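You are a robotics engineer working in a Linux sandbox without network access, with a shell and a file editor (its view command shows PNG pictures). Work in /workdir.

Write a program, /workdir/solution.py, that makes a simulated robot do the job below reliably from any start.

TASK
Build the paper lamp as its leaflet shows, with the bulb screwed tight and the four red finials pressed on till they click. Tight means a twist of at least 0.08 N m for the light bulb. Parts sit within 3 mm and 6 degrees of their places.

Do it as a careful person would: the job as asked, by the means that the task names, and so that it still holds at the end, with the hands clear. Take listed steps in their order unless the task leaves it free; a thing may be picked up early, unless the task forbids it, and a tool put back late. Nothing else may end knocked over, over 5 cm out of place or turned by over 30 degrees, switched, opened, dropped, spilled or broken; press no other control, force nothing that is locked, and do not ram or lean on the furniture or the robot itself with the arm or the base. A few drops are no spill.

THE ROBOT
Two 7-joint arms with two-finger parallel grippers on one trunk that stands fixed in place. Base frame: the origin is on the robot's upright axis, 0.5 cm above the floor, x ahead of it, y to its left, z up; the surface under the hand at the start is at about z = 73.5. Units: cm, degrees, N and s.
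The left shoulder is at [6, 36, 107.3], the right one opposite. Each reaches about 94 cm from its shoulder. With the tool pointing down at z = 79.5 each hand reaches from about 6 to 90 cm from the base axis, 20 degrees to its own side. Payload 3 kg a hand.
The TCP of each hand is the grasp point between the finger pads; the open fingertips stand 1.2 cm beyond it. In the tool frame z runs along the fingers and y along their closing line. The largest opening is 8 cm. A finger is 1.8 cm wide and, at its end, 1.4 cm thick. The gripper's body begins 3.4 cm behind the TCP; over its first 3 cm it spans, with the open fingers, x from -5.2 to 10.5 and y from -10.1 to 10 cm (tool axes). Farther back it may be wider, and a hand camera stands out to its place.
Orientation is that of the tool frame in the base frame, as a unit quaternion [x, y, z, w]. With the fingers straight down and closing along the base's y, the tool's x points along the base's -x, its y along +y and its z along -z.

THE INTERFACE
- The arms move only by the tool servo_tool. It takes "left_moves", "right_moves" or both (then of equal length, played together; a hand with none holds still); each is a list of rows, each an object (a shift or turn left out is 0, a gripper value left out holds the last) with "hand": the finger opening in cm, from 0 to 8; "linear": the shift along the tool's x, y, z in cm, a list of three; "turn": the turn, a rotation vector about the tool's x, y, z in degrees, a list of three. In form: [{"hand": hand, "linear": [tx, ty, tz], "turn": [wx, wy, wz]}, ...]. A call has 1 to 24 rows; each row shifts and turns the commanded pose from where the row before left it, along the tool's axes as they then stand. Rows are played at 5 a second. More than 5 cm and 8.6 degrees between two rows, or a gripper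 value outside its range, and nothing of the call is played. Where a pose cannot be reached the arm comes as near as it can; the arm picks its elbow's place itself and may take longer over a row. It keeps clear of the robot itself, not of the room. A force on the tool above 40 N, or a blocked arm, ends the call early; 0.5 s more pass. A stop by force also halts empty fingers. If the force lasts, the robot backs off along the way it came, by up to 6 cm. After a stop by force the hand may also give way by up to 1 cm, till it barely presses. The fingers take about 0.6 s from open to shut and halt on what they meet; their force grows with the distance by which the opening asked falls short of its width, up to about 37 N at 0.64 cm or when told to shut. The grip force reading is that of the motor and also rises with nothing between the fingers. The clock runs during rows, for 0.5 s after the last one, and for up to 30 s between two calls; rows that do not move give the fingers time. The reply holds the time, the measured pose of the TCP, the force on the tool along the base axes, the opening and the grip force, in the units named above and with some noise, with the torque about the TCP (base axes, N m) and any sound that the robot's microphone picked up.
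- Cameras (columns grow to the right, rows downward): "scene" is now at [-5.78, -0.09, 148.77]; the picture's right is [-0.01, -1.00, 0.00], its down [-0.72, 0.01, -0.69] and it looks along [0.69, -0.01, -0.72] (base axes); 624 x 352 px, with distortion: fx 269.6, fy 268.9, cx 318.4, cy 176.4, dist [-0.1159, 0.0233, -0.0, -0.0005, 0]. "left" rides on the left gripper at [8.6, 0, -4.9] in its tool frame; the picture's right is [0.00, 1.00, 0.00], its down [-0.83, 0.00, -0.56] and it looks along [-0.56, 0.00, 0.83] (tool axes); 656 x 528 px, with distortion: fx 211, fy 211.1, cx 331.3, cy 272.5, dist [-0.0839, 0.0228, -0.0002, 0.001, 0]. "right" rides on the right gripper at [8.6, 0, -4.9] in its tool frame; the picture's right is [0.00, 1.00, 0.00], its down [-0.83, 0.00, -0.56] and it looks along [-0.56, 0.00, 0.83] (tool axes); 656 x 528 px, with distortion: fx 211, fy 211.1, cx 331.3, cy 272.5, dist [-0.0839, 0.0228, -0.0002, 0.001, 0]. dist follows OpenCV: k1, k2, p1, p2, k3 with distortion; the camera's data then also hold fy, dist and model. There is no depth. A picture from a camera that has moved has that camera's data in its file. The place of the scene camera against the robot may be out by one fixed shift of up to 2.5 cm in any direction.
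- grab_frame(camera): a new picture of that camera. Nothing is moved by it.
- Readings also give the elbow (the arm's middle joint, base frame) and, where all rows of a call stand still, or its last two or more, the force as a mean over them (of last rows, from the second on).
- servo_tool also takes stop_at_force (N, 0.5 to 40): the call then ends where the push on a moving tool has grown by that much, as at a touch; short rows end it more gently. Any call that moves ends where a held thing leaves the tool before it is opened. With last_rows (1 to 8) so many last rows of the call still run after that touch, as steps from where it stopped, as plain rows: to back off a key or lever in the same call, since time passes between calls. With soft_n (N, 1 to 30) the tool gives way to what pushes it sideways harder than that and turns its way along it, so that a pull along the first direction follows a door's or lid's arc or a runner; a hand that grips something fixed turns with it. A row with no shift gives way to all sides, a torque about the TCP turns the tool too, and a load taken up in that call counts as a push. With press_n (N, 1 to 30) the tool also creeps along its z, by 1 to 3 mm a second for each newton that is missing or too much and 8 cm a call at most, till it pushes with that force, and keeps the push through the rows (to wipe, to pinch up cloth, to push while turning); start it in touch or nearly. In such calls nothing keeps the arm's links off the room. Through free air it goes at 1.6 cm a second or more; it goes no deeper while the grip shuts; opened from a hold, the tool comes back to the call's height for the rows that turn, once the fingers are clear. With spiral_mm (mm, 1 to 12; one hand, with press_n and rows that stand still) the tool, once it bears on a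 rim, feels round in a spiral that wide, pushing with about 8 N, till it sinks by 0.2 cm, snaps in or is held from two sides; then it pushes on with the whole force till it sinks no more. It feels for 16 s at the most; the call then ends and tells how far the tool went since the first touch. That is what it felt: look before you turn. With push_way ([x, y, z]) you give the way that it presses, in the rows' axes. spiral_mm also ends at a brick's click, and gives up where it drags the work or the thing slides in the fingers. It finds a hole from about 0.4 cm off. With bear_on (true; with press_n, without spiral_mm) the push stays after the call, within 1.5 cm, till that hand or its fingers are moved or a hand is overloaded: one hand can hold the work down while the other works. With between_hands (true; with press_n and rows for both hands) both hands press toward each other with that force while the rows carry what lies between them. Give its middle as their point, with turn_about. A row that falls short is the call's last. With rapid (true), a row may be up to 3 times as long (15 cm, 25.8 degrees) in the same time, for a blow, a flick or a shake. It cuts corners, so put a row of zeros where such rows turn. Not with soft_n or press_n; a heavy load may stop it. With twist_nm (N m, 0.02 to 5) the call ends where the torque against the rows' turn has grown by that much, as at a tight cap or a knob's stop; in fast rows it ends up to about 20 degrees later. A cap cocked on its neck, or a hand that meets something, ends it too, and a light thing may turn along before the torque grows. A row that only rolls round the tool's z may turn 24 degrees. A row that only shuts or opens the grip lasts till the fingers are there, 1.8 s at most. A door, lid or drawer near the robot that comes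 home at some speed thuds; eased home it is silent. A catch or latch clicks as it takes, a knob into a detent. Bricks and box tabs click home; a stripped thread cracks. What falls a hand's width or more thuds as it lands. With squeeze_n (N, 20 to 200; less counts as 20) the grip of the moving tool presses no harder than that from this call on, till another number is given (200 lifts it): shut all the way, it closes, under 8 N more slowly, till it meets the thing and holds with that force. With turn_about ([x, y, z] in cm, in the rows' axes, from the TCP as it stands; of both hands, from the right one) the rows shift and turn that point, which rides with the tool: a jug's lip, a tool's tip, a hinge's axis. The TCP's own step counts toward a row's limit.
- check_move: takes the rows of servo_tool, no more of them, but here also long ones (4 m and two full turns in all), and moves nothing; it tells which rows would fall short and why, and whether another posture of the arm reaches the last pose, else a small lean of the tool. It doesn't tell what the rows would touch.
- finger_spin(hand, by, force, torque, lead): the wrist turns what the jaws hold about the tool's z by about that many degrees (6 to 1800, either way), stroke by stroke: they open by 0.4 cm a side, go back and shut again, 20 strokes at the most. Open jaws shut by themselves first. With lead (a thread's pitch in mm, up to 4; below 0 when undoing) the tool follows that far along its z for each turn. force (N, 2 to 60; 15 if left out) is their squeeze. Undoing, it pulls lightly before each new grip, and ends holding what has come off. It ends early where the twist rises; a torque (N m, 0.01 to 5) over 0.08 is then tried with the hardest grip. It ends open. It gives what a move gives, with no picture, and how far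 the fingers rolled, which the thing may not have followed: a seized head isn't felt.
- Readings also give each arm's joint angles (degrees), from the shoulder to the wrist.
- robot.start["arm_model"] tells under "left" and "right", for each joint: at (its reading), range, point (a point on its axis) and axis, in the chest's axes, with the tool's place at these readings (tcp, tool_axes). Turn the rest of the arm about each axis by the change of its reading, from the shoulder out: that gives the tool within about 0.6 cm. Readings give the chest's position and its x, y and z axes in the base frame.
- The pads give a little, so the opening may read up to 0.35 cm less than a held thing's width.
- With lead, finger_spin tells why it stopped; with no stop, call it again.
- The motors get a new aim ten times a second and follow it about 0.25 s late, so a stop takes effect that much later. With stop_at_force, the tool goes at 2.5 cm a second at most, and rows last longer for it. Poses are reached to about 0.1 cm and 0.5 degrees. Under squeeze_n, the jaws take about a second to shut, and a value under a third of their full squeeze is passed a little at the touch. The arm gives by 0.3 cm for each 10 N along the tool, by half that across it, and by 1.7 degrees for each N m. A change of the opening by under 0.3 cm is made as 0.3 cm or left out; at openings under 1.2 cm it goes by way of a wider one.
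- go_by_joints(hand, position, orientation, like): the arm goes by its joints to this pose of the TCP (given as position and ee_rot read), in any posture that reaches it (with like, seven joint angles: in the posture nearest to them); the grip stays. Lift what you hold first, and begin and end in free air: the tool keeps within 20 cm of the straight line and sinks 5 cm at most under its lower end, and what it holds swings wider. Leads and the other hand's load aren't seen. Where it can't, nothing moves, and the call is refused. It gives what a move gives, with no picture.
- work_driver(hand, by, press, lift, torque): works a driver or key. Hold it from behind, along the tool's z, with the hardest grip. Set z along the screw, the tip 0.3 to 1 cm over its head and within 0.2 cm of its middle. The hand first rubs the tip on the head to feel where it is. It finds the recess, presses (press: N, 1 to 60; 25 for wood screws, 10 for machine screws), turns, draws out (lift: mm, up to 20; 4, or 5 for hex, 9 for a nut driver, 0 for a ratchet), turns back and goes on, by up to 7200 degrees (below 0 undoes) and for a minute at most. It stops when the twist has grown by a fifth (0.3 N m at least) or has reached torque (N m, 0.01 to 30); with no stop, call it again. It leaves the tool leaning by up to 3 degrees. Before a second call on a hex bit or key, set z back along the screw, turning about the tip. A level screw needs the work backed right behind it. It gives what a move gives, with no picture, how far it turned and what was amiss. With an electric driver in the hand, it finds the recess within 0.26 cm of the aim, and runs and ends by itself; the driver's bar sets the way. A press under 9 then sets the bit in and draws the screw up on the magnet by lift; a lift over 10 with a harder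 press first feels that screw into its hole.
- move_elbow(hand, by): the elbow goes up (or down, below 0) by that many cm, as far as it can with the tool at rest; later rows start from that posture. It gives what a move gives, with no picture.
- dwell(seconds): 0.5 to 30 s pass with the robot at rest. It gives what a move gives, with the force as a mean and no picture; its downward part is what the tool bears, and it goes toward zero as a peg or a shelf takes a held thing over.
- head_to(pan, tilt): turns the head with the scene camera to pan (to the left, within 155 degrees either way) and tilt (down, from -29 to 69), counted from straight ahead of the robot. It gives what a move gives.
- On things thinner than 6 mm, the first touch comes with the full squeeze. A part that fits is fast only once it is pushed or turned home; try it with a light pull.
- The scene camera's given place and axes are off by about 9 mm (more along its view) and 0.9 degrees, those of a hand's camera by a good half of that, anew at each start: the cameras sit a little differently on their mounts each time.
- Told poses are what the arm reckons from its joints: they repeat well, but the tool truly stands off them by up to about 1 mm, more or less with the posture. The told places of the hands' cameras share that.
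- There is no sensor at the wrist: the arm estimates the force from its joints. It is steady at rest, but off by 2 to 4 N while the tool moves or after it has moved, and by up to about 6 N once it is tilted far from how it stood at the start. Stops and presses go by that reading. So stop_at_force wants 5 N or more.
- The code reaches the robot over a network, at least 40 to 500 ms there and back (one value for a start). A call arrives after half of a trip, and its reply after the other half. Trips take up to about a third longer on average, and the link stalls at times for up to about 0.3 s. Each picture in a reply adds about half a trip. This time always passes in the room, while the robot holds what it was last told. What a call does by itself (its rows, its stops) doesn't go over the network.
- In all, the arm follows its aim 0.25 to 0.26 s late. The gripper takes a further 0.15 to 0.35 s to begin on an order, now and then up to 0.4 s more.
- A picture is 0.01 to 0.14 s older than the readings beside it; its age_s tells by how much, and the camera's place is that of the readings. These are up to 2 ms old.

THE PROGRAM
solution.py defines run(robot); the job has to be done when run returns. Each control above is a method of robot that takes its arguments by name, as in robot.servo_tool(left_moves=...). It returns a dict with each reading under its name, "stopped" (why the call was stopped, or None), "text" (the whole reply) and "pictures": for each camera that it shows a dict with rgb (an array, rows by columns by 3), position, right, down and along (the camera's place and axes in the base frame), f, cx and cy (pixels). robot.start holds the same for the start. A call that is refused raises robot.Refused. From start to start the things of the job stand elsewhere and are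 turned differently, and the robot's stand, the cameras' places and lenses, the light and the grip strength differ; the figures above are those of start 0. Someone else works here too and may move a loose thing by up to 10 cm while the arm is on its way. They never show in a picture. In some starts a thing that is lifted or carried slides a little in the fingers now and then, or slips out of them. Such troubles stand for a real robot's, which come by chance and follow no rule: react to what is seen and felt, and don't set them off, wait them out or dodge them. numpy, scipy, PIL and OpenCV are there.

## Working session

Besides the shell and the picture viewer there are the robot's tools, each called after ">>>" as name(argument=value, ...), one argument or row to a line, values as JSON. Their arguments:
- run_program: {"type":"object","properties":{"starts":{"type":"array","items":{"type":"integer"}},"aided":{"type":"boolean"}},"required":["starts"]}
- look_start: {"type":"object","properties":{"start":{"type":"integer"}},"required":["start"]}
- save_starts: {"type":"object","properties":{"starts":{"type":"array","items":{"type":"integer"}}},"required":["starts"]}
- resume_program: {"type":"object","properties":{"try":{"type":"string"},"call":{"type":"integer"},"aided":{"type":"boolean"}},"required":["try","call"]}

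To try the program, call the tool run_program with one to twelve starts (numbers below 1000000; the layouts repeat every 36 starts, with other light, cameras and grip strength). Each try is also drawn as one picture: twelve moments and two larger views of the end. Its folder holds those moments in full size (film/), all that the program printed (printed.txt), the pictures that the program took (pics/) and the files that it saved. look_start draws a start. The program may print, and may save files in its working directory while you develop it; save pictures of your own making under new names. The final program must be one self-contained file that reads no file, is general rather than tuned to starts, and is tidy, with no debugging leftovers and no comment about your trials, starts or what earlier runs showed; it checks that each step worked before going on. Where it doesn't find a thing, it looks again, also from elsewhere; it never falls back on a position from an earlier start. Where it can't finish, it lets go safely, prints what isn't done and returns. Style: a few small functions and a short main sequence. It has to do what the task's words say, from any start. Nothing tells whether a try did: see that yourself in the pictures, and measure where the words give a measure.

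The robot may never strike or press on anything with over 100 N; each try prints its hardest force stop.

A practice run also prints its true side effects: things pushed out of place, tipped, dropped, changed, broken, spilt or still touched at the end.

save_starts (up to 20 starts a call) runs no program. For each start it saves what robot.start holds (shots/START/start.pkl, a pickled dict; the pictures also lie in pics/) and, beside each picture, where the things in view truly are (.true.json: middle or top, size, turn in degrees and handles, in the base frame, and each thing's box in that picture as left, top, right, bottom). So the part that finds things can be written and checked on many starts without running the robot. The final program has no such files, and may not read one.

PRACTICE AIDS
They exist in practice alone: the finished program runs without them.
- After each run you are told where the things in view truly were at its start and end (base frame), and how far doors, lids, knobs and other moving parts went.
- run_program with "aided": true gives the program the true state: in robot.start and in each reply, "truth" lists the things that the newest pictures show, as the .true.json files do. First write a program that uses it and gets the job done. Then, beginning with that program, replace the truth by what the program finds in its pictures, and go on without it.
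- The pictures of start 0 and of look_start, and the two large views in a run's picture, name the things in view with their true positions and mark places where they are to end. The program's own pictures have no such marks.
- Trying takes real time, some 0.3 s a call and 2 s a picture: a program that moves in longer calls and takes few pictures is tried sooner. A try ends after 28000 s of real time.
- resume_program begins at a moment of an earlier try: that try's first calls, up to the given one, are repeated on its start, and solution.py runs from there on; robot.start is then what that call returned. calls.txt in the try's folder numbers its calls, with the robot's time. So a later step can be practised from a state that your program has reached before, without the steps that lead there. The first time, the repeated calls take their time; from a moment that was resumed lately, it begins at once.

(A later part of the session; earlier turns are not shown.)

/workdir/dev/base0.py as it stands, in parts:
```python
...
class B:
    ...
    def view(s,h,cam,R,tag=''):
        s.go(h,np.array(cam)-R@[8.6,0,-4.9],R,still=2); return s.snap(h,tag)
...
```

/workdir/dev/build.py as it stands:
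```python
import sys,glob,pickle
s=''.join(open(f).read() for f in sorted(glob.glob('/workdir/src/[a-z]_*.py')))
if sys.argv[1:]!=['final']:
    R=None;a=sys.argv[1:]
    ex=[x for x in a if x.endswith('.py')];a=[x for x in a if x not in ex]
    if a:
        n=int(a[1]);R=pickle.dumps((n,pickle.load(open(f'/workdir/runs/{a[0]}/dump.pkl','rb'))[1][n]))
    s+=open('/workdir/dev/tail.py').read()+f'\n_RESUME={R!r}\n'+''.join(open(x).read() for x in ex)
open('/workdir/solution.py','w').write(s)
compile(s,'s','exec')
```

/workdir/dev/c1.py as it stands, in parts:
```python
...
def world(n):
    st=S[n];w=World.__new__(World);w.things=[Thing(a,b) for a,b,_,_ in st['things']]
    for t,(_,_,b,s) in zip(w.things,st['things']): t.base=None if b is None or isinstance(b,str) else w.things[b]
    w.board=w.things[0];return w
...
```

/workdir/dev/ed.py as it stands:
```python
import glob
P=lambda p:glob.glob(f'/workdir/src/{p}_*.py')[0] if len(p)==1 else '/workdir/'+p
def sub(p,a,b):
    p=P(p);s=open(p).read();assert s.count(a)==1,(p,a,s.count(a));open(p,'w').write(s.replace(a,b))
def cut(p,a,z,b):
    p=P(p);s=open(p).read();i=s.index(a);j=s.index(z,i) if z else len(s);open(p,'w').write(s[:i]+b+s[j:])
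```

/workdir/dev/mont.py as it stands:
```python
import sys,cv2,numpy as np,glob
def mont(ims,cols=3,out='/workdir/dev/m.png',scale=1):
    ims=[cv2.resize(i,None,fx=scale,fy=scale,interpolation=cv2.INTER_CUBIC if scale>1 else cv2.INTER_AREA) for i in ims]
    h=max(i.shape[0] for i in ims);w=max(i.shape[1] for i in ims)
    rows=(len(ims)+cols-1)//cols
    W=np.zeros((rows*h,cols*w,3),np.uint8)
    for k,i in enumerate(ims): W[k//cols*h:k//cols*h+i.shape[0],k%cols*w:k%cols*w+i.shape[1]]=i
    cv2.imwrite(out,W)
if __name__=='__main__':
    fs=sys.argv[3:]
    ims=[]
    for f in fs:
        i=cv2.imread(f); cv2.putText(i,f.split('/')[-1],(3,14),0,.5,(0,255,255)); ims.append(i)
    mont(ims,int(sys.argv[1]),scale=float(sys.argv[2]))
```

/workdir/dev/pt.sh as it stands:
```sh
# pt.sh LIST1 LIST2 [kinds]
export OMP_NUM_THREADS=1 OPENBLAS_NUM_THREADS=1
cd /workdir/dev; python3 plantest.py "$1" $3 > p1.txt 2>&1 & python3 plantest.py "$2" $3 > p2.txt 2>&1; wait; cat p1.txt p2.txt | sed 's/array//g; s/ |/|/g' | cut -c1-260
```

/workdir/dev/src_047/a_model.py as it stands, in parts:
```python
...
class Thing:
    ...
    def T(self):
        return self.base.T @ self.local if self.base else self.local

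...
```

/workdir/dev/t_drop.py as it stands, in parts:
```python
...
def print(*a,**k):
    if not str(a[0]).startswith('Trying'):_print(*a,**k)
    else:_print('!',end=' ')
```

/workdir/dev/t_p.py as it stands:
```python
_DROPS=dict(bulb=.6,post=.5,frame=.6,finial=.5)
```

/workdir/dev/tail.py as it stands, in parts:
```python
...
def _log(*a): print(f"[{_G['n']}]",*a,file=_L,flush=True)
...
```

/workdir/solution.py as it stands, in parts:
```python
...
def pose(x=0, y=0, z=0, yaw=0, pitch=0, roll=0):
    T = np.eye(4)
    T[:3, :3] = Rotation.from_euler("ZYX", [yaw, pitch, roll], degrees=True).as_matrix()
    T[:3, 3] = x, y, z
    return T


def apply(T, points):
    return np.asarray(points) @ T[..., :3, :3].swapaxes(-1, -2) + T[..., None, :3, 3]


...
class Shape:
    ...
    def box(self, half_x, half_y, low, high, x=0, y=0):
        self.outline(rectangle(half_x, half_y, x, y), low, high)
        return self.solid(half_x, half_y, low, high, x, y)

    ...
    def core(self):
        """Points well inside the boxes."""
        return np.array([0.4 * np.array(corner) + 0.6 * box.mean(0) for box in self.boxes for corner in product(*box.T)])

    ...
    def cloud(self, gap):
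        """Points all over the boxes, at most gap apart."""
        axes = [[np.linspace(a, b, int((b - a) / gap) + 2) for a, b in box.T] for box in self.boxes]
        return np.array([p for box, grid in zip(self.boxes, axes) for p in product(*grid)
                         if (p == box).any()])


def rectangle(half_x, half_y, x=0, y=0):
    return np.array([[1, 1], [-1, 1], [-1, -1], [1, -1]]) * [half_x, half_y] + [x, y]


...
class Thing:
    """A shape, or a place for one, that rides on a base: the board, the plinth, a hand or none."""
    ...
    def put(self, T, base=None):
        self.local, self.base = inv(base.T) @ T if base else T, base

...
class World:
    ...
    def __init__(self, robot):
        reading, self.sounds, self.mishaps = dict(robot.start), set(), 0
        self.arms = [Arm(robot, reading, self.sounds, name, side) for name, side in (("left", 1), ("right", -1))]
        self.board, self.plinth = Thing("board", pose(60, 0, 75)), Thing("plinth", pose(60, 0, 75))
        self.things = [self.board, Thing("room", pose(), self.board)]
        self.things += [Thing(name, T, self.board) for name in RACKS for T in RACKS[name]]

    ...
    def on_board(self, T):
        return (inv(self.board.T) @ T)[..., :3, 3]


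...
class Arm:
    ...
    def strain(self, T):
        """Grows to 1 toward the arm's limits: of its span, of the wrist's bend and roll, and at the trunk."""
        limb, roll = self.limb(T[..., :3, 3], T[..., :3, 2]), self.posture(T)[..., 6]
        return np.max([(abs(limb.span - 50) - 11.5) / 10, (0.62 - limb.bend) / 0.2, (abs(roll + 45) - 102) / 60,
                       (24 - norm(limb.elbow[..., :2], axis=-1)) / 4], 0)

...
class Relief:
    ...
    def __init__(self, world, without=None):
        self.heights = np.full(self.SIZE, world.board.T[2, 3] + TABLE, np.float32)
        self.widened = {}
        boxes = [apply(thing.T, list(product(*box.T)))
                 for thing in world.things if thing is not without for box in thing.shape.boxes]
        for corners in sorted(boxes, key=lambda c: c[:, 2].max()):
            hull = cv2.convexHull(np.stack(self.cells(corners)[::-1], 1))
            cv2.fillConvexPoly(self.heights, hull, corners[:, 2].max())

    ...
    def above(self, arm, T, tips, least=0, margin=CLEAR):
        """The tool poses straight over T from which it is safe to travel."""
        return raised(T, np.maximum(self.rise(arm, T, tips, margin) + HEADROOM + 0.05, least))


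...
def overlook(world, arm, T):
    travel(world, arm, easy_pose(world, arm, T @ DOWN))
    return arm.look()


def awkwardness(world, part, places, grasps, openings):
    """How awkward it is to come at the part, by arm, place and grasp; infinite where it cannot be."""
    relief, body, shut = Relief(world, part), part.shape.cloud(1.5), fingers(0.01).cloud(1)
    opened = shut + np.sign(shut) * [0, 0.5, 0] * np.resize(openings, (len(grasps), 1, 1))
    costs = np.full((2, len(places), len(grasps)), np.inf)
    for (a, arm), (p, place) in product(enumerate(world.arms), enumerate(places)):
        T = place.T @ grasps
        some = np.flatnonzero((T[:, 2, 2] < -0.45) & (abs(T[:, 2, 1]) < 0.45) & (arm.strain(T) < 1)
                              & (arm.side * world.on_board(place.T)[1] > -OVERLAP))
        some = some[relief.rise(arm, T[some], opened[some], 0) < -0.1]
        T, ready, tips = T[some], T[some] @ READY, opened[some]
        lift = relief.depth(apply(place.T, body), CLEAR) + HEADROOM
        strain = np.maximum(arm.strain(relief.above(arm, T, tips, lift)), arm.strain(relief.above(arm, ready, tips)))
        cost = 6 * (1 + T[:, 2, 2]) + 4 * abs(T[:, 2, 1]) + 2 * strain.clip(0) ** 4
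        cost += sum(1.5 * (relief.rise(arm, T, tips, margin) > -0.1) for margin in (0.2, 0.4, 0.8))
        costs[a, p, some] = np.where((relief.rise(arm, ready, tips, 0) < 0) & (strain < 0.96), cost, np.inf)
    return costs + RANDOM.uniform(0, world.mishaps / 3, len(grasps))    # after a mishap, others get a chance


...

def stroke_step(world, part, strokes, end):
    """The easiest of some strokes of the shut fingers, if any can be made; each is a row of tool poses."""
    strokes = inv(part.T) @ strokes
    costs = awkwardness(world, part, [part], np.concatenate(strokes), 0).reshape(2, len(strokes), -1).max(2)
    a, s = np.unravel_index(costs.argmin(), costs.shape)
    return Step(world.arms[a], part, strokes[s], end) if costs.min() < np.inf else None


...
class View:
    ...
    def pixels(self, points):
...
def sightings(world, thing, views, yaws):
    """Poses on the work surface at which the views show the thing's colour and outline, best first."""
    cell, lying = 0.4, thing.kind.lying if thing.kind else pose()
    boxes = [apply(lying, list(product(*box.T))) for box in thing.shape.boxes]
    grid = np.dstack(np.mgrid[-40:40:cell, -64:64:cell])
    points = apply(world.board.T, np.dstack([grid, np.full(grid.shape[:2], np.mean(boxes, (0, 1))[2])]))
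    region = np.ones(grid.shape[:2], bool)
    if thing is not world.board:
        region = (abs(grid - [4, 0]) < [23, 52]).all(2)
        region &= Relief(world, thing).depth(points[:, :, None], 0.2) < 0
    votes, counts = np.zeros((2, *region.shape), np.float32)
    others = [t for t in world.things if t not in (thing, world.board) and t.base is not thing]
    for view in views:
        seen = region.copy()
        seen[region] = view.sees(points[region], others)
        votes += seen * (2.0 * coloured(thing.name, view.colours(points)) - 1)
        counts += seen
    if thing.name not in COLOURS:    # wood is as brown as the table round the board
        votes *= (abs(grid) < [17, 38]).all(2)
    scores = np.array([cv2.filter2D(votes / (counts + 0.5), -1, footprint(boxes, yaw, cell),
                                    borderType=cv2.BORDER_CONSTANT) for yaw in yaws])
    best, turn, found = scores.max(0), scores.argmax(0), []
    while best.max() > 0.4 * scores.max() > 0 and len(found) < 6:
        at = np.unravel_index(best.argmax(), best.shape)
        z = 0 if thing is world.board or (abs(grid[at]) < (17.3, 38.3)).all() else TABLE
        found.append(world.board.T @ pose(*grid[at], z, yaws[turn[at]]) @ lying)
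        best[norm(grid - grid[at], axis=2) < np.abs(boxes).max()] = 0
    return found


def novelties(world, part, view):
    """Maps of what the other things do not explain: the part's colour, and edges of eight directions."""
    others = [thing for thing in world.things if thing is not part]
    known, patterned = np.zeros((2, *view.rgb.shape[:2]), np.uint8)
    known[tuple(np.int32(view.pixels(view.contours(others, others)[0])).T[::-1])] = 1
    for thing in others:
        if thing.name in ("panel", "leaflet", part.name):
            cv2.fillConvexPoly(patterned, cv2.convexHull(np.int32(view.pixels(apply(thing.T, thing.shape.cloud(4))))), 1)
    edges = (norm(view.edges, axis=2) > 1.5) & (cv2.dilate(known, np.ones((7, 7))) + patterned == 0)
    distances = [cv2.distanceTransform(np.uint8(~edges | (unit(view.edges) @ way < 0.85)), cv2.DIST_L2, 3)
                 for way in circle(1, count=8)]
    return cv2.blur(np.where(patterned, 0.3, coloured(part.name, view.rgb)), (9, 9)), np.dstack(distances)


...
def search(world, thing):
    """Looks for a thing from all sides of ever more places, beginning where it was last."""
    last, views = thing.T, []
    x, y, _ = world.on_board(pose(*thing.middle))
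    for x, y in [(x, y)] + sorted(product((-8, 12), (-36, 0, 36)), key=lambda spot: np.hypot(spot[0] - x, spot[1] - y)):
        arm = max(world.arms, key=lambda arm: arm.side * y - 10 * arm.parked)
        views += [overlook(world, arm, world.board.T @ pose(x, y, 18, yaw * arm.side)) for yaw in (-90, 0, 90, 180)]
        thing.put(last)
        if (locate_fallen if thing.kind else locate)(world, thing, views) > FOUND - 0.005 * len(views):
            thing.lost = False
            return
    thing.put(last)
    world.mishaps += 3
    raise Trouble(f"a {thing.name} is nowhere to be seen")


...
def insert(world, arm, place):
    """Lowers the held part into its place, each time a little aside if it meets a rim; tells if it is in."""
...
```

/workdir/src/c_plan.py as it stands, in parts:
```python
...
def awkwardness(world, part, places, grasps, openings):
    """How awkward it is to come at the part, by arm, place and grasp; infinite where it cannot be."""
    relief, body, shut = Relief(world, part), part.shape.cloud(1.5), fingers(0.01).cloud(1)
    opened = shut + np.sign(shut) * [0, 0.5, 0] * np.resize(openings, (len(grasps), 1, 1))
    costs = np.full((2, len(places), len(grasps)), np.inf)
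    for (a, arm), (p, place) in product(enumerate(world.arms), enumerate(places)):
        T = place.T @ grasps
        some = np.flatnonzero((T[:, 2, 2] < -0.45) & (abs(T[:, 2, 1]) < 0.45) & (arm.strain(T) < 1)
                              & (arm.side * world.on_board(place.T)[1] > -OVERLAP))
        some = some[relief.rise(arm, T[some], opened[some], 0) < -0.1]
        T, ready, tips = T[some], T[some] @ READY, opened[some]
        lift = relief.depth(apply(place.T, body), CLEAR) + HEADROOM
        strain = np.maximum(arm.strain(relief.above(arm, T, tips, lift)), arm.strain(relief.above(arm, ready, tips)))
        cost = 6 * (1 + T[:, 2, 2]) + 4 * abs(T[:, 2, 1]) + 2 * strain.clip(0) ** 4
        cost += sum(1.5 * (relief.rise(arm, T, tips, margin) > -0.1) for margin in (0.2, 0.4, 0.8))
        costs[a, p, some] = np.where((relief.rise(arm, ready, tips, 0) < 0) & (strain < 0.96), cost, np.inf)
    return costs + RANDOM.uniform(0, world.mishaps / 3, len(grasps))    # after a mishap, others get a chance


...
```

```bash
cd /workdir && python3 - <<'E'
import sys;sys.path.insert(0,'dev')
from ed import *
sub('a','''        return np.array([0.4 * np.array(corner) + 0.6 * box.mean(0) for box in self.boxes for corner in product(*box.T)])''',
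'''        return np.concatenate([0.4 * corners_of(box) + 0.6 * box.mean(0) for box in self.boxes])''')
sub('a','''def rectangle(''','''def corners_of(box):
    return np.array(list(product(*box.T)))


def rectangle(''')
sub('c','apply(thing.T, list(product(*box.T)))','apply(thing.T, corners_of(box))')
sub('d','apply(lying, list(product(*box.T)))','apply(lying, corners_of(box))')
sub('c','''        strain = np.maximum(arm.strain(relief.above(arm, T, tips, lift)), arm.strain(relief.above(arm, ready, tips)))''',
'''        strain = arm.strain(np.array([relief.above(arm, T, tips, lift), relief.above(arm, ready, tips)])).max(0)''')
sub('d','''            cv2.fillConvexPoly(patterned, cv2.convexHull(np.int32(view.pixels(apply(thing.T, thing.shape.cloud(4))))), 1)''',
'''            outline = cv2.convexHull(np.int32(view.pixels(apply(thing.T, thing.shape.cloud(4)))))
            cv2.fillConvexPoly(patterned, outline, 1)''')
cut('e','    last, views = thing.T, []','        thing.put(last)','''    last, views, start = thing.T, [], world.on_board(pose(*thing.middle))[:2]
    for x, y in sorted([start, *product((-8, 12), (-36, 0, 36))], key=lambda spot: norm(spot - start)):
        arm = max(world.arms, key=lambda arm: arm.side * y - 10 * arm.parked)
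        for yaw in (-90, 0, 90, 180):
            views.append(overlook(world, arm, world.board.T @ pose(x, y, 18, yaw * arm.side)))
''')
sub('a','''        self.board, self.plinth = Thing("board", pose(60, 0, 75)), Thing("plinth", pose(60, 0, 75))''',
'''        ahead = pose(60, 0, 75)    # the middle of the arms' reach on the table, where the search begins
        self.board, self.plinth = Thing("board", ahead), Thing("plinth", ahead)''')
sub('c','''def stroke_step(world, part, strokes, end):''','''def stroke_step(world, part, strokes, end):''')
E
python3 dev/build.py final; wc solution.py; time SMOKE=1 sh dev/pt.sh "[5]" "[6]"
```

```text
 1367  8605 66655 solution.py
5|bu l28/53s20|po l0 l0 l0 l0|pa l20 r0 r10 r0|fr l0|fi r10 r10 r5 r0|| ey44 j26 d0.4 n52 93s
6|bu l28/53s20|po l20 l20 l10 l10|pa r10 r10 r0 r0|fr l0|fi r10 r5 r0 r0|| ey44 j22 d0.6 n62 87s
real	1m33.785s
user	2m50.444s
sys	0m7.661s
```

>>> run_program(
  starts=[221,222,223,225,226,227,229,230,231,232,233,234],
)

```text
start 221: the program ran to its end; ended at 893 s after 518 calls; force stops 0; side effects: none; picture: runs/048_start221/film.png
truly, at the start (base frame, cm): lamp plinth middle [54.2, 3.1, 78.0], turned -58.0 degrees; grooved post middle [60.5, 38.2, 84.9], turned -80.0 degrees; grooved post middle [61.5, 32.1, 84.9], turned 10.0 degrees; grooved post middle [62.6, 26.0, 84.9], turned 10.0 degrees; grooved post middle [63.6, 19.9, 84.9], turned -80.0 degrees; paper panel middle [63.5, -11.7, 82.8], turned -170.0 degrees; paper panel middle [64.4, -17.2, 82.8], turned -170.0 degrees; paper panel middle [65.4, -22.8, 82.8], turned -170.0 degrees; paper panel middle [66.3, -28.3, 82.8], turned -170.0 degrees; top frame middle [40.9, 33.0, 76.0], turned -170.0 degrees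; light bulb middle [53.0, 40.7, 76.8], turned -60.0 degrees; red finial middle [50.0, -20.5, 76.6], turned -140.0 degrees; red finial middle [53.9, -16.2, 76.6], turned 85.0 degrees; red finial middle [46.4, -27.5, 76.6], turned -149.0 degrees; red finial middle [57.8, -33.0, 76.6], turned 1.0 degrees; blue work board middle [54.7, 3.8, 75.7], turned -80.0 degrees
truly, at the end (base frame, cm): lamp plinth middle [54.2, 3.1, 78.0], turned -58.0 degrees; grooved post middle [45.7, 5.2, 86.6], turned -58.0 degrees; grooved post middle [52.2, -5.4, 86.6], turned 31.0 degrees; grooved post middle [56.2, 11.7, 86.6], turned -148.0 degrees; grooved post middle [62.7, 1.1, 86.6], turned 121.0 degrees; paper panel middle [59.5, 6.5, 86.1], turned -58.0 degrees; paper panel middle [57.5, -2.1, 86.1], turned -149.0 degrees; paper panel middle [51.0, 8.4, 86.1], turned -148.0 degrees; paper panel middle [48.9, -0.1, 86.1], turned -58.0 degrees; top frame middle [54.2, 3.1, 94.3], turned -148.0 degrees; red finial middle [56.2, 11.7, 96.3], turned -118.0 degrees; red finial middle [62.7, 1.1, 96.3], turned 20.0 degrees; red finial middle [52.2, -5.4, 96.3], turned -97.0 degrees; red finial middle [45.7, 5.2, 96.3], turned -37.0 degrees; folded yellow t-shirt middle [66.3, -57.0, 77.5], turned -79.0 degrees; folded yellow t-shirt middle [66.5, -56.6, 75.4], turned -82.0 degrees
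The lamp is built.

start 222: the program ran to its end; ended at 1180 s after 579 calls; force stops 0; side effects: none; picture: runs/048_start222/film.png
truly, at the start (base frame, cm): lamp plinth middle [67.2, -4.8, 77.2], turned -17.0 degrees; grooved post middle [83.7, 26.4, 84.1], turned -90.0 degrees; grooved post middle [83.7, 20.2, 84.1], turned 0.0 degrees; grooved post middle [83.7, 14.0, 84.1], turned 0.0 degrees; grooved post middle [83.7, 7.8, 84.1], turned -90.0 degrees; paper panel middle [78.1, -23.4, 82.0], turned 180.0 degrees; paper panel middle [78.1, -29.0, 82.0], turned 180.0 degrees; paper panel middle [78.1, -34.6, 82.0], turned 180.0 degrees; paper panel middle [78.1, -40.2, 82.0], turned 180.0 degrees; top frame middle [67.7, 20.9, 75.2], turned -90.0 degrees; light bulb middle [68.2, -19.5, 76.0], turned -11.0 degrees; red finial middle [57.1, -41.0, 75.8], turned 56.0 degrees; red finial middle [70.4, -46.5, 74.9], turned -40.0 degrees; red finial middle [77.3, -46.7, 74.9], turned -97.0 degrees; red finial middle [57.9, -33.4, 75.8], turned -119.0 degrees; blue work board middle [72.2, -6.6, 74.9], turned -90.0 degrees
truly, at the end (base frame, cm): lamp plinth middle [67.2, -4.8, 77.2], turned -18.0 degrees; grooved post middle [59.4, -8.8, 85.8], turned -18.0 degrees; grooved post middle [71.2, -12.6, 85.8], turned 72.0 degrees; grooved post middle [63.1, 3.0, 85.8], turned -108.0 degrees; grooved post middle [75.0, -0.7, 85.8], turned 162.0 degrees; paper panel middle [73.1, -6.6, 85.3], turned -107.0 degrees; paper panel middle [69.0, 1.2, 85.3], turned 162.0 degrees; paper panel middle [65.3, -10.6, 85.3], turned -18.0 degrees; paper panel middle [61.3, -2.9, 85.3], turned -108.0 degrees; top frame middle [67.2, -4.8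, 93.5], turned -108.0 degrees; red finial middle [71.2, -12.6, 95.5], turned 167.0 degrees; red finial middle [63.1, 3.0, 95.5], turned 31.0 degrees; red finial middle [59.4, -8.8, 95.5], turned -85.0 degrees; red finial middle [74.9, -0.7, 95.5], turned 72.0 degrees; folded yellow t-shirt middle [73.2, -68.5, 76.7], turned -89.0 degrees; folded yellow t-shirt middle [73.5, -68.1, 74.6], turned -91.0 degrees
Trying again: the finial is not where it was.
The lamp is built.

start 223: the program ran to its end; ended at 1221 s after 628 calls; force stops 0; side effects: none; picture: runs/048_start223/film.png
truly, at the start (base frame, cm): lamp plinth middle [67.7, 4.1, 77.3], turned 96.0 degrees; grooved post middle [70.5, 40.0, 84.2], turned -81.0 degrees; grooved post middle [71.5, 33.9, 84.2], turned 9.0 degrees; grooved post middle [72.5, 27.7, 84.2], turned 9.0 degrees; grooved post middle [73.5, 21.6, 84.2], turned -81.0 degrees; paper panel middle [73.1, -10.0, 82.1], turned -171.0 degrees; paper panel middle [74.0, -15.6, 82.1], turned -171.0 degrees; paper panel middle [74.9, -21.1, 82.1], turned -171.0 degrees; paper panel middle [75.8, -26.6, 82.1], turned -171.0 degrees; top frame middle [55.6, 39.1, 75.4], turned 42.0 degrees; light bulb middle [53.1, -5.5, 76.2], turned 7.0 degrees; red finial middle [54.3, -16.2, 75.9], turned 138.0 degrees; red finial middle [68.0, -29.6, 75.9], turned -161.0 degrees; red finial middle [53.2, -26.7, 75.9], turned 9.0 degrees; red finial middle [63.1, -18.1, 75.9], turned 74.0 degrees; blue work board middle [64.5, 5.6, 75.0], turned -81.0 degrees
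truly, at the end (base frame, cm): lamp plinth middle [67.7, 4.1, 77.3], turned 95.0 degrees; grooved post middle [60.9, 9.7, 85.9], turned -85.0 degrees; grooved post middle [62.1, -2.6, 85.9], turned 6.0 degrees; grooved post middle [73.3, 10.9, 85.9], turned -175.0 degrees; grooved post middle [74.5, -1.5, 85.9], turned 95.0 degrees; paper panel middle [73.9, 4.7, 85.4], turned 95.0 degrees; paper panel middle [68.3, -2.0, 85.4], turned 5.0 degrees; paper panel middle [61.5, 3.6, 85.4], turned -85.0 degrees; top frame middle [67.7, 4.1, 93.7], turned 95.0 degrees; light bulb middle [67.7, 4.1, 81.6], turned 146.0 degrees; red finial middle [74.5, -1.5, 95.6], turned -15.0 degrees; red finial middle [62.1, -2.6, 95.6], turned -135.0 degrees; red finial middle [60.9, 9.7, 95.6], turned -174.0 degrees; red finial middle [73.3, 10.9, 95.6], turned -97.0 degrees; folded yellow t-shirt middle [75.5, -55.4, 76.8], turned -80.0 degrees; folded yellow t-shirt middle [75.8, -54.9, 74.8], turned -82.0 degrees
Trying again: the finial is not where it was.
The lamp is built.

start 225: the program ran to its end; ended at 1187 s after 653 calls; force stops 0; side effects: none; picture: runs/048_start225/film.png
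truly, at the start (base frame, cm): lamp plinth middle [75.6, 0.5, 76.9], turned -84.0 degrees; grooved post middle [79.6, 34.1, 83.8], turned -84.0 degrees; grooved post middle [80.2, 28.0, 83.8], turned 6.0 degrees; grooved post middle [80.9, 21.8, 83.8], turned 6.0 degrees; grooved post middle [81.6, 15.6, 83.8], turned -84.0 degrees; paper panel middle [79.4, -15.9, 81.7], turned -174.0 degrees; paper panel middle [80.0, -21.5, 81.7], turned -174.0 degrees; paper panel middle [80.6, -27.1, 81.7], turned -174.0 degrees; paper panel middle [81.2, -32.6, 81.7], turned -174.0 degrees; top frame middle [67.1, 34.7, 75.0], turned -81.0 degrees; light bulb middle [61.5, -11.2, 75.8], turned -145.0 degrees; red finial middle [57.2, -5.1, 75.5], turned 84.0 degrees; red finial middle [75.9, -35.7, 75.5], turned 127.0 degrees; red finial middle [65.8, -38.5, 75.5], turned -121.0 degrees; red finial middle [70.3, -10.5, 75.5], turned 21.0 degrees; blue work board middle [71.7, 0.1, 74.6], turned -84.0 degrees
truly, at the end (base frame, cm): lamp plinth middle [75.5, 0.5, 76.9], turned -84.0 degrees; grooved post middle [68.7, 6.0, 85.5], turned -84.0 degrees; grooved post middle [82.4, -5.0, 85.5], turned 96.0 degrees; grooved post middle [70.1, -6.3, 85.5], turned 6.0 degrees; grooved post middle [81.1, 7.3, 85.5], turned -174.0 degrees; paper panel middle [81.7, 1.2, 85.0], turned -84.0 degrees; paper panel middle [76.2, -5.7, 85.0], turned -174.0 degrees; paper panel middle [74.9, 6.6, 85.0], turned -174.0 degrees; paper panel middle [69.5, -0.2, 85.0], turned -84.0 degrees; top frame middle [75.5, 0.5, 93.3], turned -174.0 degrees; red finial middle [81.1, 7.3, 95.2], turned 54.0 degrees; red finial middle [70.1, -6.3, 95.2], turned 97.0 degrees; red finial middle [68.7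, 6.0, 95.2], turned 179.0 degrees; red finial middle [82.4, -5.0, 95.2], turned -39.0 degrees; folded yellow t-shirt middle [79.4, -61.3, 76.4], turned -83.0 degrees; folded yellow t-shirt middle [79.6, -60.9, 74.4], turned -85.0 degrees
Trying again: the post is not in the left hand.
The lamp is built.

start 226: the program ran to its end; ended at 1223 s after 602 calls; force stops 0; side effects: none; picture: runs/048_start226/film.png
truly, at the start (base frame, cm): lamp plinth middle [65.4, 1.9, 76.6], turned -94.0 degrees; grooved post middle [75.1, 34.4, 83.5], turned -94.0 degrees; grooved post middle [74.7, 28.2, 83.5], turned -4.0 degrees; grooved post middle [74.3, 22.0, 83.5], turned -4.0 degrees; grooved post middle [73.9, 15.8, 83.5], turned -94.0 degrees; paper panel middle [66.3, -14.9, 81.4], turned 176.0 degrees; paper panel middle [65.9, -20.5, 81.4], turned 176.0 degrees; paper panel middle [65.6, -26.1, 81.4], turned 176.0 degrees; paper panel middle [65.2, -31.7, 81.4], turned 176.0 degrees; top frame middle [54.2, 33.3, 74.6], turned 12.0 degrees; light bulb middle [49.6, -6.4, 75.4], turned 163.0 degrees; red finial middle [46.6, 7.1, 75.2], turned 32.0 degrees; red finial middle [60.2, -8.2, 75.2], turned 90.0 degrees; red finial middle [54.3, -28.8, 75.2], turned -25.0 degrees; red finial middle [49.5, -37.0, 74.3], turned 101.0 degrees; blue work board middle [61.5, 2.2, 74.3], turned -94.0 degrees
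truly, at the end (base frame, cm): lamp plinth middle [65.5, 1.9, 76.6], turned -94.0 degrees; grooved post middle [58.8, -3.9, 85.2], turned -4.0 degrees; grooved post middle [59.7, 8.5, 85.2], turned -94.0 degrees; grooved post middle [71.2, -4.7, 85.2], turned 86.0 degrees; grooved post middle [72.1, 7.6, 85.2], turned 177.0 degrees; paper panel middle [71.7, 1.5, 84.7], turned -94.0 degrees; paper panel middle [65.9, 8.0, 84.7], turned 176.0 degrees; paper panel middle [65.1, -4.2, 84.7], turned -4.0 degrees; paper panel middle [59.4, 2.4, 84.7], turned -94.0 degrees; top frame middle [65.5, 1.8, 92.9], turned 86.0 degrees; red finial middle [72.1, 7.6, 95.0], turned 24.0 degrees; red finial middle [71.2, -4.7, 94.9], turned 60.0 degrees; red finial middle [59.7, 8.5, 94.9], turned 155.0 degrees; red finial middle [58.9, -3.8, 94.9], turned -79.0 degrees; folded yellow t-shirt middle [58.4, -59.6, 76.1], turned -93.0 degrees; folded yellow t-shirt middle [58.8, -59.2, 74.0], turned -95.0 degrees
The lamp is built.

start 227: the program ran to its end; ended at 1294 s after 694 calls; force stops 0; side effects: none; picture: runs/048_start227/film.png
truly, at the start (base frame, cm): lamp plinth middle [64.3, -3.5, 78.2], turned 88.0 degrees; grooved post middle [75.3, 26.7, 85.1], turned -91.0 degrees; grooved post middle [75.2, 20.5, 85.1], turned -1.0 degrees; grooved post middle [75.1, 14.3, 85.1], turned -1.0 degrees; grooved post middle [75.0, 8.1, 85.1], turned -91.0 degrees; paper panel middle [68.9, -22.4, 83.0], turned 179.0 degrees; paper panel middle [68.8, -28.0, 83.0], turned 179.0 degrees; paper panel middle [68.7, -33.6, 83.0], turned 179.0 degrees; paper panel middle [68.6, -39.2, 83.0], turned 179.0 degrees; top frame middle [58.1, 31.2, 76.3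], turned 74.0 degrees; light bulb middle [46.2, 6.1, 76.9], turned 103.0 degrees; red finial middle [46.5, -16.9, 76.8], turned -130.0 degrees; red finial middle [48.0, -4.4, 76.8], turned 56.0 degrees; blue work board middle [63.2, -6.0, 75.9], turned -91.0 degrees; paper lamp leaflet middle [94.7, -12.7, 87.9], turned -101.0 degrees
truly, at the end (base frame, cm): lamp plinth middle [64.4, -3.7, 78.2], turned 86.0 degrees; grooved post middle [57.8, -9.4, 86.8], turned -4.0 degrees; grooved post middle [58.7, 2.9, 86.8], turned -94.0 degrees; grooved post middle [70.2, -10.3, 86.8], turned 86.0 degrees; grooved post middle [71.0, 2.1, 86.8], turned 176.0 degrees; paper panel middle [76.0, -19.0, 76.8], turned 81.0 degrees; paper panel middle [70.6, -4.2, 86.3], turned -94.0 degrees; paper panel middle [64.8, 2.5, 86.3], turned 176.0 degrees; paper panel middle [63.9, -9.9, 86.3], turned 176.0 degrees; top frame middle [58.1, 31.2, 76.3], turned 74.0 degrees; light bulb middle [64.4, -3.7, 82.5], turned 82.0 degrees; red finial middle [46.5, -16.9, 76.8], turned -130.0 degrees; red finial middle [48.0, -4.4, 76.8], turned 56.0 degrees; red finial middle [67.9, -42.0, 76.8], turned 20.0 degrees; red finial middle [76.2, -42.3, 76.8], turned -147.0 degrees; folded yellow t-shirt middle [63.2, -68.0, 77.8], turned -90.0 degrees
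Trying again: the panel is not in the right hand.
Trying again: a panel lies where no hand can take it.
Trying again: a panel lies where no hand can take it.
Trying again: a panel lies where no hand can take it.
Trying again: a panel lies where no hand can take it.
Trying again: a panel lies where no hand can take it.
Trying again: a panel lies where no hand can take it.
Trying again: a panel lies where no hand can take it.
Trying again: a panel lies where no hand can take it.
Trying again: a panel lies where no hand can take it.
Trying again: a panel lies where no hand can take it.
Stopping: a panel lies where no hand can take it. Not done: panel, frame, finial.

start 229: the program ran to its end; ended at 995 s after 583 calls; force stops 0; side effects: none; picture: runs/048_start229/film.png
truly, at the start (base frame, cm): lamp plinth middle [63.5, -4.6, 77.2], turned -87.0 degrees; grooved post middle [69.2, 28.8, 84.1], turned -87.0 degrees; grooved post middle [69.5, 22.6, 84.1], turned 3.0 degrees; grooved post middle [69.9, 16.4, 84.1], turned 3.0 degrees; grooved post middle [70.2, 10.2, 84.1], turned -87.0 degrees; paper panel middle [66.5, -21.2, 82.0], turned -177.0 degrees; paper panel middle [66.8, -26.8, 82.0], turned -177.0 degrees; paper panel middle [67.1, -32.4, 82.0], turned -177.0 degrees; paper panel middle [67.4, -38.0, 82.0], turned -177.0 degrees; top frame middle [54.5, 30.1, 75.3], turned -57.0 degrees; light bulb middle [49.6, -22.4, 76.1], turned -29.0 degrees; red finial middle [43.7, 2.5, 75.8], turned -59.0 degrees; red finial middle [56.8, -25.9, 75.8], turned 52.0 degrees; red finial middle [45.2, -37.7, 75.8], turned 163.0 degrees; red finial middle [48.6, -32.7, 75.8], turned -10.0 degrees; blue work board middle [59.5,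 -4.8, 74.9], turned -87.0 degrees
truly, at the end (base frame, cm): lamp plinth middle [63.5, -4.5, 77.2], turned -87.0 degrees; grooved post middle [56.9, 1.3, 85.8], turned -86.0 degrees; grooved post middle [57.7, -11.0, 85.8], turned 3.0 degrees; grooved post middle [69.3, 2.1, 85.8], turned -178.0 degrees; grooved post middle [70.0, -10.3, 85.8], turned 94.0 degrees; paper panel middle [69.6, -4.1, 85.3], turned -86.0 degrees; paper panel middle [63.9, -10.7, 85.3], turned -177.0 degrees; paper panel middle [57.4, -4.9, 85.3], turned -87.0 degrees; top frame middle [63.5, -4.5, 93.6], turned 3.0 degrees; light bulb middle [63.5, -4.5, 81.5], turned -122.0 degrees; red finial middle [70.0, -10.3, 95.6], turned -149.0 degrees; red finial middle [69.3, 2.1, 95.6], turned -68.0 degrees; red finial middle [56.9, 1.3, 95.6], turned -107.0 degrees; red finial middle [57.7, -11.0, 95.6], turned 171.0 degrees; folded yellow t-shirt middle [64.1, -66.5, 76.8], turned -86.0 degrees; folded yellow t-shirt middle [64.3, -66.1, 74.7], turned -88.0 degrees
The lamp is built.

start 230: the program ran to its end; ended at 1259 s after 728 calls; force stops 0; side effects: none; picture: runs/048_start230/film.png
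truly, at the start (base frame, cm): lamp plinth middle [69.5, 9.6, 77.8], turned -74.0 degrees; grooved post middle [71.3, 42.2, 84.7], turned -81.0 degrees; grooved post middle [72.3, 36.0, 84.7], turned 9.0 degrees; grooved post middle [73.4, 29.9, 84.7], turned 9.0 degrees; grooved post middle [74.4, 23.8, 84.7], turned -81.0 degrees; paper panel middle [74.0, -7.8, 82.6], turned -171.0 degrees; paper panel middle [74.9, -13.4, 82.6], turned -171.0 degrees; paper panel middle [75.8, -18.9, 82.6], turned -171.0 degrees; paper panel middle [76.7, -24.4, 82.6], turned -171.0 degrees; top frame middle [51.1, 36.8, 75.9], turned 135.0 degrees; light bulb middle [57.3, -11.7, 76.7], turned -73.0 degrees; red finial middle [80.0, -3.9, 76.4], turned -93.0 degrees; red finial middle [52.7, 17.1, 76.4], turned -100.0 degrees; red finial middle [64.7, -20.0, 76.4], turned 74.0 degrees; blue work board middle [65.3, 7.7, 75.5], turned -81.0 degrees
truly, at the end (base frame, cm): lamp plinth middle [69.4, 9.5, 77.8], turned -75.0 degrees; grooved post middle [61.8, 13.9, 86.4], turned -75.0 degrees; grooved post middle [64.9, 1.9, 86.4], turned 14.0 degrees; grooved post middle [73.8, 17.0, 86.4], turned -165.0 degrees; grooved post middle [77.0, 5.0, 86.4], turned 105.0 degrees; paper panel middle [75.4, 11.0, 85.9], turned 105.0 degrees; paper panel middle [71.0, 3.5, 85.9], turned -165.0 degrees; paper panel middle [67.8, 15.4, 85.9], turned -165.0 degrees; paper panel middle [63.4, 7.8, 85.9], turned -75.0 degrees; top frame middle [69.4, 9.4, 94.2], turned -165.0 degrees; light bulb middle [69.4, 9.5, 82.1], turned -35.0 degrees; red finial middle [77.0, 5.0, 96.1], turned -147.0 degrees; red finial middle [73.8, 17.0, 96.3], turned 116.0 degrees; red finial middle [65.0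, 1.9, 96.3], turned 109.0 degrees; red finial middle [61.8, 13.9, 96.1], turned -177.0 degrees; folded yellow t-shirt middle [76.4, -53.2, 77.3], turned -79.0 degrees
Trying again: the bulb is not in the right hand.
Trying again: the post is not in the left hand.
Trying again: a finial lies where no hand can take it.
The lamp is built.

start 231: the program ran to its end; ended at 1126 s after 575 calls; force stops 0; side effects: none; picture: runs/048_start231/film.png
truly, at the start (base frame, cm): lamp plinth middle [69.1, -0.8, 77.0], turned -89.0 degrees; grooved post middle [76.0, 32.3, 83.9], turned -89.0 degrees; grooved post middle [76.1, 26.1, 83.9], turned 1.0 degrees; grooved post middle [76.2, 19.9, 83.9], turned 1.0 degrees; grooved post middle [76.3, 13.7, 83.9], turned -89.0 degrees; paper panel middle [71.4, -17.5, 81.8], turned -179.0 degrees; paper panel middle [71.5, -23.1, 81.8], turned -179.0 degrees; paper panel middle [71.6, -28.7, 81.8], turned -179.0 degrees; paper panel middle [71.7, -34.3, 81.8], turned -179.0 degrees; top frame middle [60.1, 31.0, 75.0], turned -174.0 degrees; light bulb middle [51.2, -3.1, 75.8], turned -124.0 degrees; red finial middle [49.6, -12.3, 75.6], turned -78.0 degrees; red finial middle [60.9, -26.3, 75.6], turned -141.0 degrees; red finial middle [58.3, -11.6, 75.6], turned -142.0 degrees; red finial middle [61.9, -30.9, 75.6], turned -18.0 degrees; folded yellow t-shirt middle [67.9, -63.9, 76.5], turned -87.0 degrees
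truly, at the end (base frame, cm): lamp plinth middle [69.1, -0.8, 77.0], turned -89.0 degrees; grooved post middle [62.8, 5.3, 85.6], turned -89.0 degrees; grooved post middle [63.0, -7.1, 85.6], turned 1.0 degrees; grooved post middle [75.2, 5.4, 85.6], turned -179.0 degrees; grooved post middle [75.4, -7.0, 85.6], turned 90.0 degrees; paper panel middle [75.3, -0.8, 85.1], turned -89.0 degrees; paper panel middle [69.3, -7.0, 85.1], turned 1.0 degrees; paper panel middle [69.1, 5.3, 85.1], turned -179.0 degrees; paper panel middle [63.0, -1.0, 85.1], turned -89.0 degrees; top frame middle [69.1, -0.8, 93.3], turned -89.0 degrees; red finial middle [75.2, 5.4, 95.3], turned 132.0 degrees; red finial middle [63.0, -7.1, 95.3], turned 39.0 degrees; red finial middle [75.4, -7.0, 95.3], turned 158.0 degrees; red finial middle [62.9, 5.3, 95.4], turned -77.0 degrees; folded yellow t-shirt middle [67.9, -63.9, 76.5], turned -87.0 degrees; folded yellow t-shirt middle [68.2, -63.5, 74.4], turned -90.0 degrees
The lamp is built.

start 232: the program ran to its end; ended at 1039 s after 589 calls; force stops 0; side effects: none; picture: runs/048_start232/film.png
truly, at the start (base frame, cm): lamp plinth middle [62.8, -12.5, 76.7], turned -102.0 degrees; grooved post middle [77.2, 18.1, 83.6], turned -102.0 degrees; grooved post middle [75.8, 12.1, 83.6], turned -12.0 degrees; grooved post middle [74.5, 6.0, 83.6], turned -12.0 degrees; grooved post middle [73.2, 0.0, 83.6], turned -102.0 degrees; paper panel middle [61.2, -29.3, 81.5], turned 168.0 degrees; paper panel middle [60.0, -34.8, 81.5], turned 168.0 degrees; paper panel middle [58.8, -40.2, 81.5], turned 168.0 degrees; paper panel middle [57.6, -45.7, 81.5], turned 168.0 degrees; top frame middle [53.7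, 17.1, 74.7], turned 179.0 degrees; light bulb middle [47.3, -10.8, 75.6], turned -77.0 degrees; red finial middle [72.0, -17.7, 75.3], turned -6.0 degrees; red finial middle [38.0, -31.7, 75.3], turned -44.0 degrees; red finial middle [42.6, -42.9, 75.3], turned -79.0 degrees; red finial middle [45.1, -18.2, 75.3], turned -159.0 degrees; blue work board middle [58.9, -11.6, 74.4], turned -102.0 degrees
truly, at the end (base frame, cm): lamp plinth middle [62.8, -12.6, 76.7], turned -103.0 degrees; grooved post middle [55.4, -17.3, 85.3], turned -13.0 degrees; grooved post middle [67.5, -20.0, 85.3], turned 77.0 degrees; grooved post middle [58.1, -5.2, 85.3], turned -103.0 degrees; grooved post middle [70.2, -7.9, 85.3], turned 167.0 degrees; paper panel middle [68.9, -13.9, 84.8], turned -103.0 degrees; paper panel middle [61.4, -18.6, 84.8], turned 167.0 degrees; paper panel middle [56.8, -11.2, 84.8], turned -103.0 degrees; top frame middle [62.7, -12.6, 93.1], turned -103.0 degrees; light bulb middle [62.8, -12.6, 81.0], turned 32.0 degrees; red finial middle [67.5, -20.0, 95.0], turned 113.0 degrees; red finial middle [58.1, -5.2, 95.0], turned 133.0 degrees; red finial middle [55.4, -17.3, 95.0], turned 101.0 degrees; red finial middle [70.2, -7.9, 95.0], turned -40.0 degrees; folded yellow t-shirt middle [46.7, -72.3, 76.2], turned -101.0 degrees; folded yellow t-shirt middle [47.1, -72.0, 74.1], turned -104.0 degrees
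Trying again: the bulb is not where it was.
The lamp is built.

start 233: the program ran to its end; ended at 1132 s after 651 calls; force stops 0; side effects: none; picture: runs/048_start233/film.png
truly, at the start (base frame, cm): lamp plinth middle [65.3, 6.8, 77.5], turned 176.0 degrees; grooved post middle [70.9, 42.7, 84.4], turned -81.0 degrees; grooved post middle [72.0, 36.6, 84.4], turned 9.0 degrees; grooved post middle [73.0, 30.5, 84.4], turned 9.0 degrees; grooved post middle [74.0, 24.4, 84.4], turned -81.0 degrees; paper panel middle [73.7, -7.3, 82.3], turned -171.0 degrees; paper panel middle [74.6, -12.8, 82.3], turned -171.0 degrees; paper panel middle [75.6, -18.3, 82.3], turned -171.0 degrees; paper panel middle [76.5, -23.8, 82.3], turned -171.0 degrees; top frame middle [50.8, 40.7, 75.5], turned 127.0 degrees; light bulb middle [65.8, 24.5, 76.3], turned 106.0 degrees; red finial middle [47.0, 20.8, 76.1], turned -84.0 degrees; red finial middle [84.7, -17.4, 76.1], turned 133.0 degrees; red finial middle [50.3, 6.2, 76.1], turned 68.0 degrees; red finial middle [69.6, -28.7, 76.1], turned -64.0 degrees; blue work board middle [65.0, 8.3, 75.2], turned -81.0 degrees
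truly, at the end (base frame, cm): lamp plinth middle [65.3, 6.8, 77.5], turned 176.0 degrees; grooved post middle [58.7, 1.1, 86.1], turned -4.0 degrees; grooved post middle [59.5, 13.4, 86.1], turned -94.0 degrees; grooved post middle [71.0, 0.2, 86.1], turned 85.0 degrees; grooved post middle [71.9, 12.5, 86.1], turned 175.0 degrees; paper panel middle [71.4, 6.3, 85.6], turned 86.0 degrees; paper panel middle [65.7, 13.0, 85.6], turned 176.0 degrees; paper panel middle [64.9, 0.7, 85.6], turned -4.0 degrees; paper panel middle [59.1, 7.2, 85.6], turned -94.0 degrees; top frame middle [65.3, 6.8, 93.8], turned 176.0 degrees; red finial middle [71.0, 0.2, 95.8], turned 172.0 degrees; red finial middle [59.5, 13.4, 95.8], turned -150.0 degrees; red finial middle [71.9, 12.5, 95.9], turned -95.0 degrees; red finial middle [58.7, 1.1, 95.8], turned 17.0 degrees; folded yellow t-shirt middle [76.3, -52.6, 77.0], turned -79.0 degrees; folded yellow t-shirt middle [76.5, -52.1, 74.9], turned -82.0 degrees
Trying again: the finial is not in the right hand.
The lamp is built.

start 234: the program ran to its end; ended at 1157 s after 716 calls; force stops 0; side effects: none; picture: runs/048_start234/film.png
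truly, at the start (base frame, cm): lamp plinth middle [67.7, 11.0, 76.9], turned 93.0 degrees; grooved post middle [71.9, 42.4, 83.8], turned -85.0 degrees; grooved post middle [72.4, 36.2, 83.8], turned 5.0 degrees; grooved post middle [72.9, 30.0, 83.8], turned 5.0 degrees; grooved post middle [73.4, 23.8, 83.8], turned -85.0 degrees; paper panel middle [70.5, -7.7, 81.8], turned -175.0 degrees; paper panel middle [71.0, -13.3, 81.8], turned -175.0 degrees; paper panel middle [71.4, -18.8, 81.8], turned -175.0 degrees; paper panel middle [71.9, -24.4, 81.8], turned -175.0 degrees; top frame middle [50.9, 44.7, 75.0], turned -16.0 degrees; light bulb middle [52.5, 26.7, 75.8], turned -153.0 degrees; red finial middle [52.8, -5.5, 75.5], turned -115.0 degrees; red finial middle [48.0, 13.5, 75.5], turned 19.0 degrees; red finial middle [60.2, -16.8, 75.5], turned 48.0 degrees; blue work board middle [63.2, 8.5, 74.6], turned -85.0 degrees; paper lamp leaflet middle [94.4, 1.5, 86.7], turned -82.0 degrees
truly, at the end (base frame, cm): lamp plinth middle [67.6, 10.9, 76.9], turned 93.0 degrees; grooved post middle [61.0, 16.8, 85.5], turned -87.0 degrees; grooved post middle [61.7, 4.4, 85.5], turned 3.0 degrees; grooved post middle [73.4, 17.5, 85.5], turned -177.0 degrees; grooved post middle [74.1, 5.1, 85.5], turned 93.0 degrees; paper panel middle [73.8, 11.3, 85.0], turned 93.0 degrees; paper panel middle [67.9, 4.8, 85.0], turned -177.0 degrees; paper panel middle [67.2, 17.2, 85.0], turned -177.0 degrees; paper panel middle [61.4, 10.5, 85.0], turned -87.0 degrees; top frame middle [67.5, 10.9, 93.3], turned 3.0 degrees; red finial middle [73.4, 17.5, 95.3], turned 93.0 degrees; red finial middle [74.1, 5.1, 95.3], turned -42.0 degrees; red finial middle [61.7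, 4.4, 95.3], turned 76.0 degrees; red finial middle [61.0, 16.8, 95.4], turned 108.0 degrees; folded yellow t-shirt middle [69.7, -53.0, 76.5], turned -84.0 degrees; folded yellow t-shirt middle [70.0, -52.5, 74.4], turned -87.0 degrees
Trying again: the post does not go in.
Trying again: the finial is not where it was.
The lamp is built.
```

```bash
cd /workdir; cp solution.py dev/final_048.py; cp -r src dev/src_048; ls runs/048_start227/pics/*.png | awk -F/ '{printf "%s ",$NF}' | sed 's/_right.png/r/g; s/_left.png/l/g' | cut -c1-900; ls runs/048_start227/film
```

```text
000l 000r 000_scene.png 002l 004r 010r 012r 016r 019r 025r 029r 032r 046l 048l 052l 055l 062l 066l 070l 078l 080l 085l 092l 094l 096l 101l 105l 112l 114l 122l 128l 130l 134l 140l 142l 144l 150l 153l 165l 167l 172l 184l 186l 188l 194l 197l 206l 208l 212l 219l 221l 223l 228l 231l 236l 238l 242l 247l 249l 252l 257l 260l 267r 269r 273r 278r 280r 282r 289r 291r 293r 298r 300r 302r 308r 310r 312r 318r 320r 322r 329r 331r 333r 339r 341r 343r 350r 352r 354r 361r 365r 369r 377r 385r 387r 391r 396r 398r 400r 407r 410r 416r 418r 422r 428r 430r 432r 438r 441r 447r 449r 453r 457r 459r 461r 467r 470r 475r 477r 485r 490r 495r 506r 510r 515r 520r 532r 537r 542r 547r 559r 563r 568r 573r 585r 589r 594r 599r 610r 615r 620r 625r 636r 641r 647r 652r 663r 667r 672r 677r 689r 694r 699r 704r 714r 719r 724r 729r 740r 
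00_0s.png
01_38s.png
02_76s.png
03_112s.png
04_157s.png
05_305s.png
06_421s.png
07_582s.png
08_796s.png
09_931s.png
10_1099s.png
11_1294s.png
```

```bash
cd /workdir && P=runs/048_start227/pics; python3 dev/mont.py 3 0.7 $P/354_right.png $P/369_right.png $P/724_right.png
```

```text
(no output)
```

View /workdir/dev/m.png

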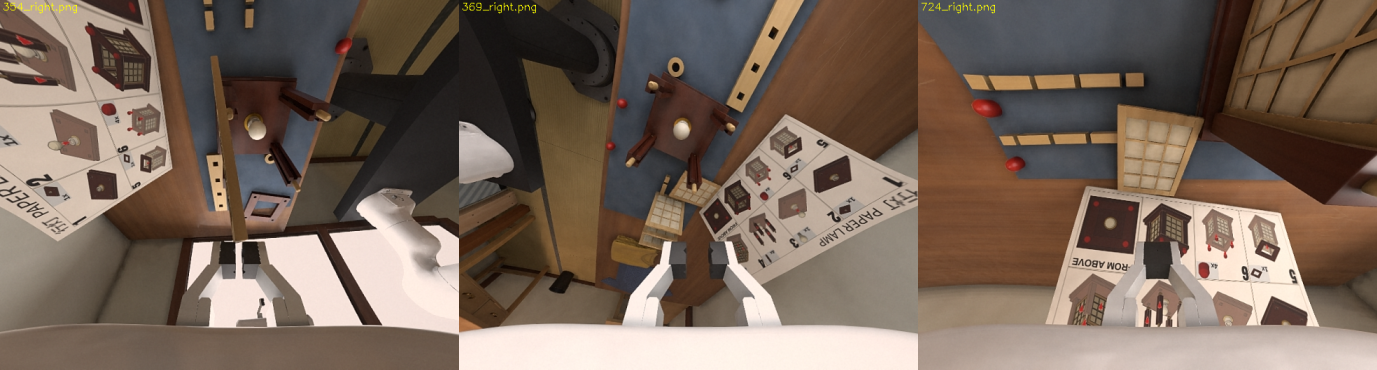

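```bash
cd /workdir && python3 - <<'E'
import sys;sys.path.insert(0,'dev')
from ed import *
sub('c','''        some = np.flatnonzero((T[:, 2, 2] < -0.45) & (abs(T[:, 2, 1]) < 0.45) & (arm.strain(T) < 1)
''','''        level = (abs(T[:, 2, 1]) < 0.45) | (part.name == "panel")    # a leaning panel needs slanting jaws
        some = np.flatnonzero((T[:, 2, 2] < -0.45) & level & (arm.strain(T) < 1)
''')
open('dev/t_p.py','w').write('_DROPS=dict(panel=.7)\n')
open('dev/t_q.py','w').write('''
_inst=install
def install(world,name):
    if name in('post','panel'):_inst(world,name)
def work_free(world,part):
    part.done=True;_log('FLAT',world.on_board(pose(*part.middle)),'normal',(inv(world.board.T)@part.T)[:3,1],'axis',(inv(world.board.T)@part.T)[:3,2]);print('FLAT',end=' ');world.mishaps=0
def clear_hands(w):pass
''')
E
python3 dev/build.py dev/t_p.py dev/t_drop.py dev/t_q.py
```

```text
(no output)
```

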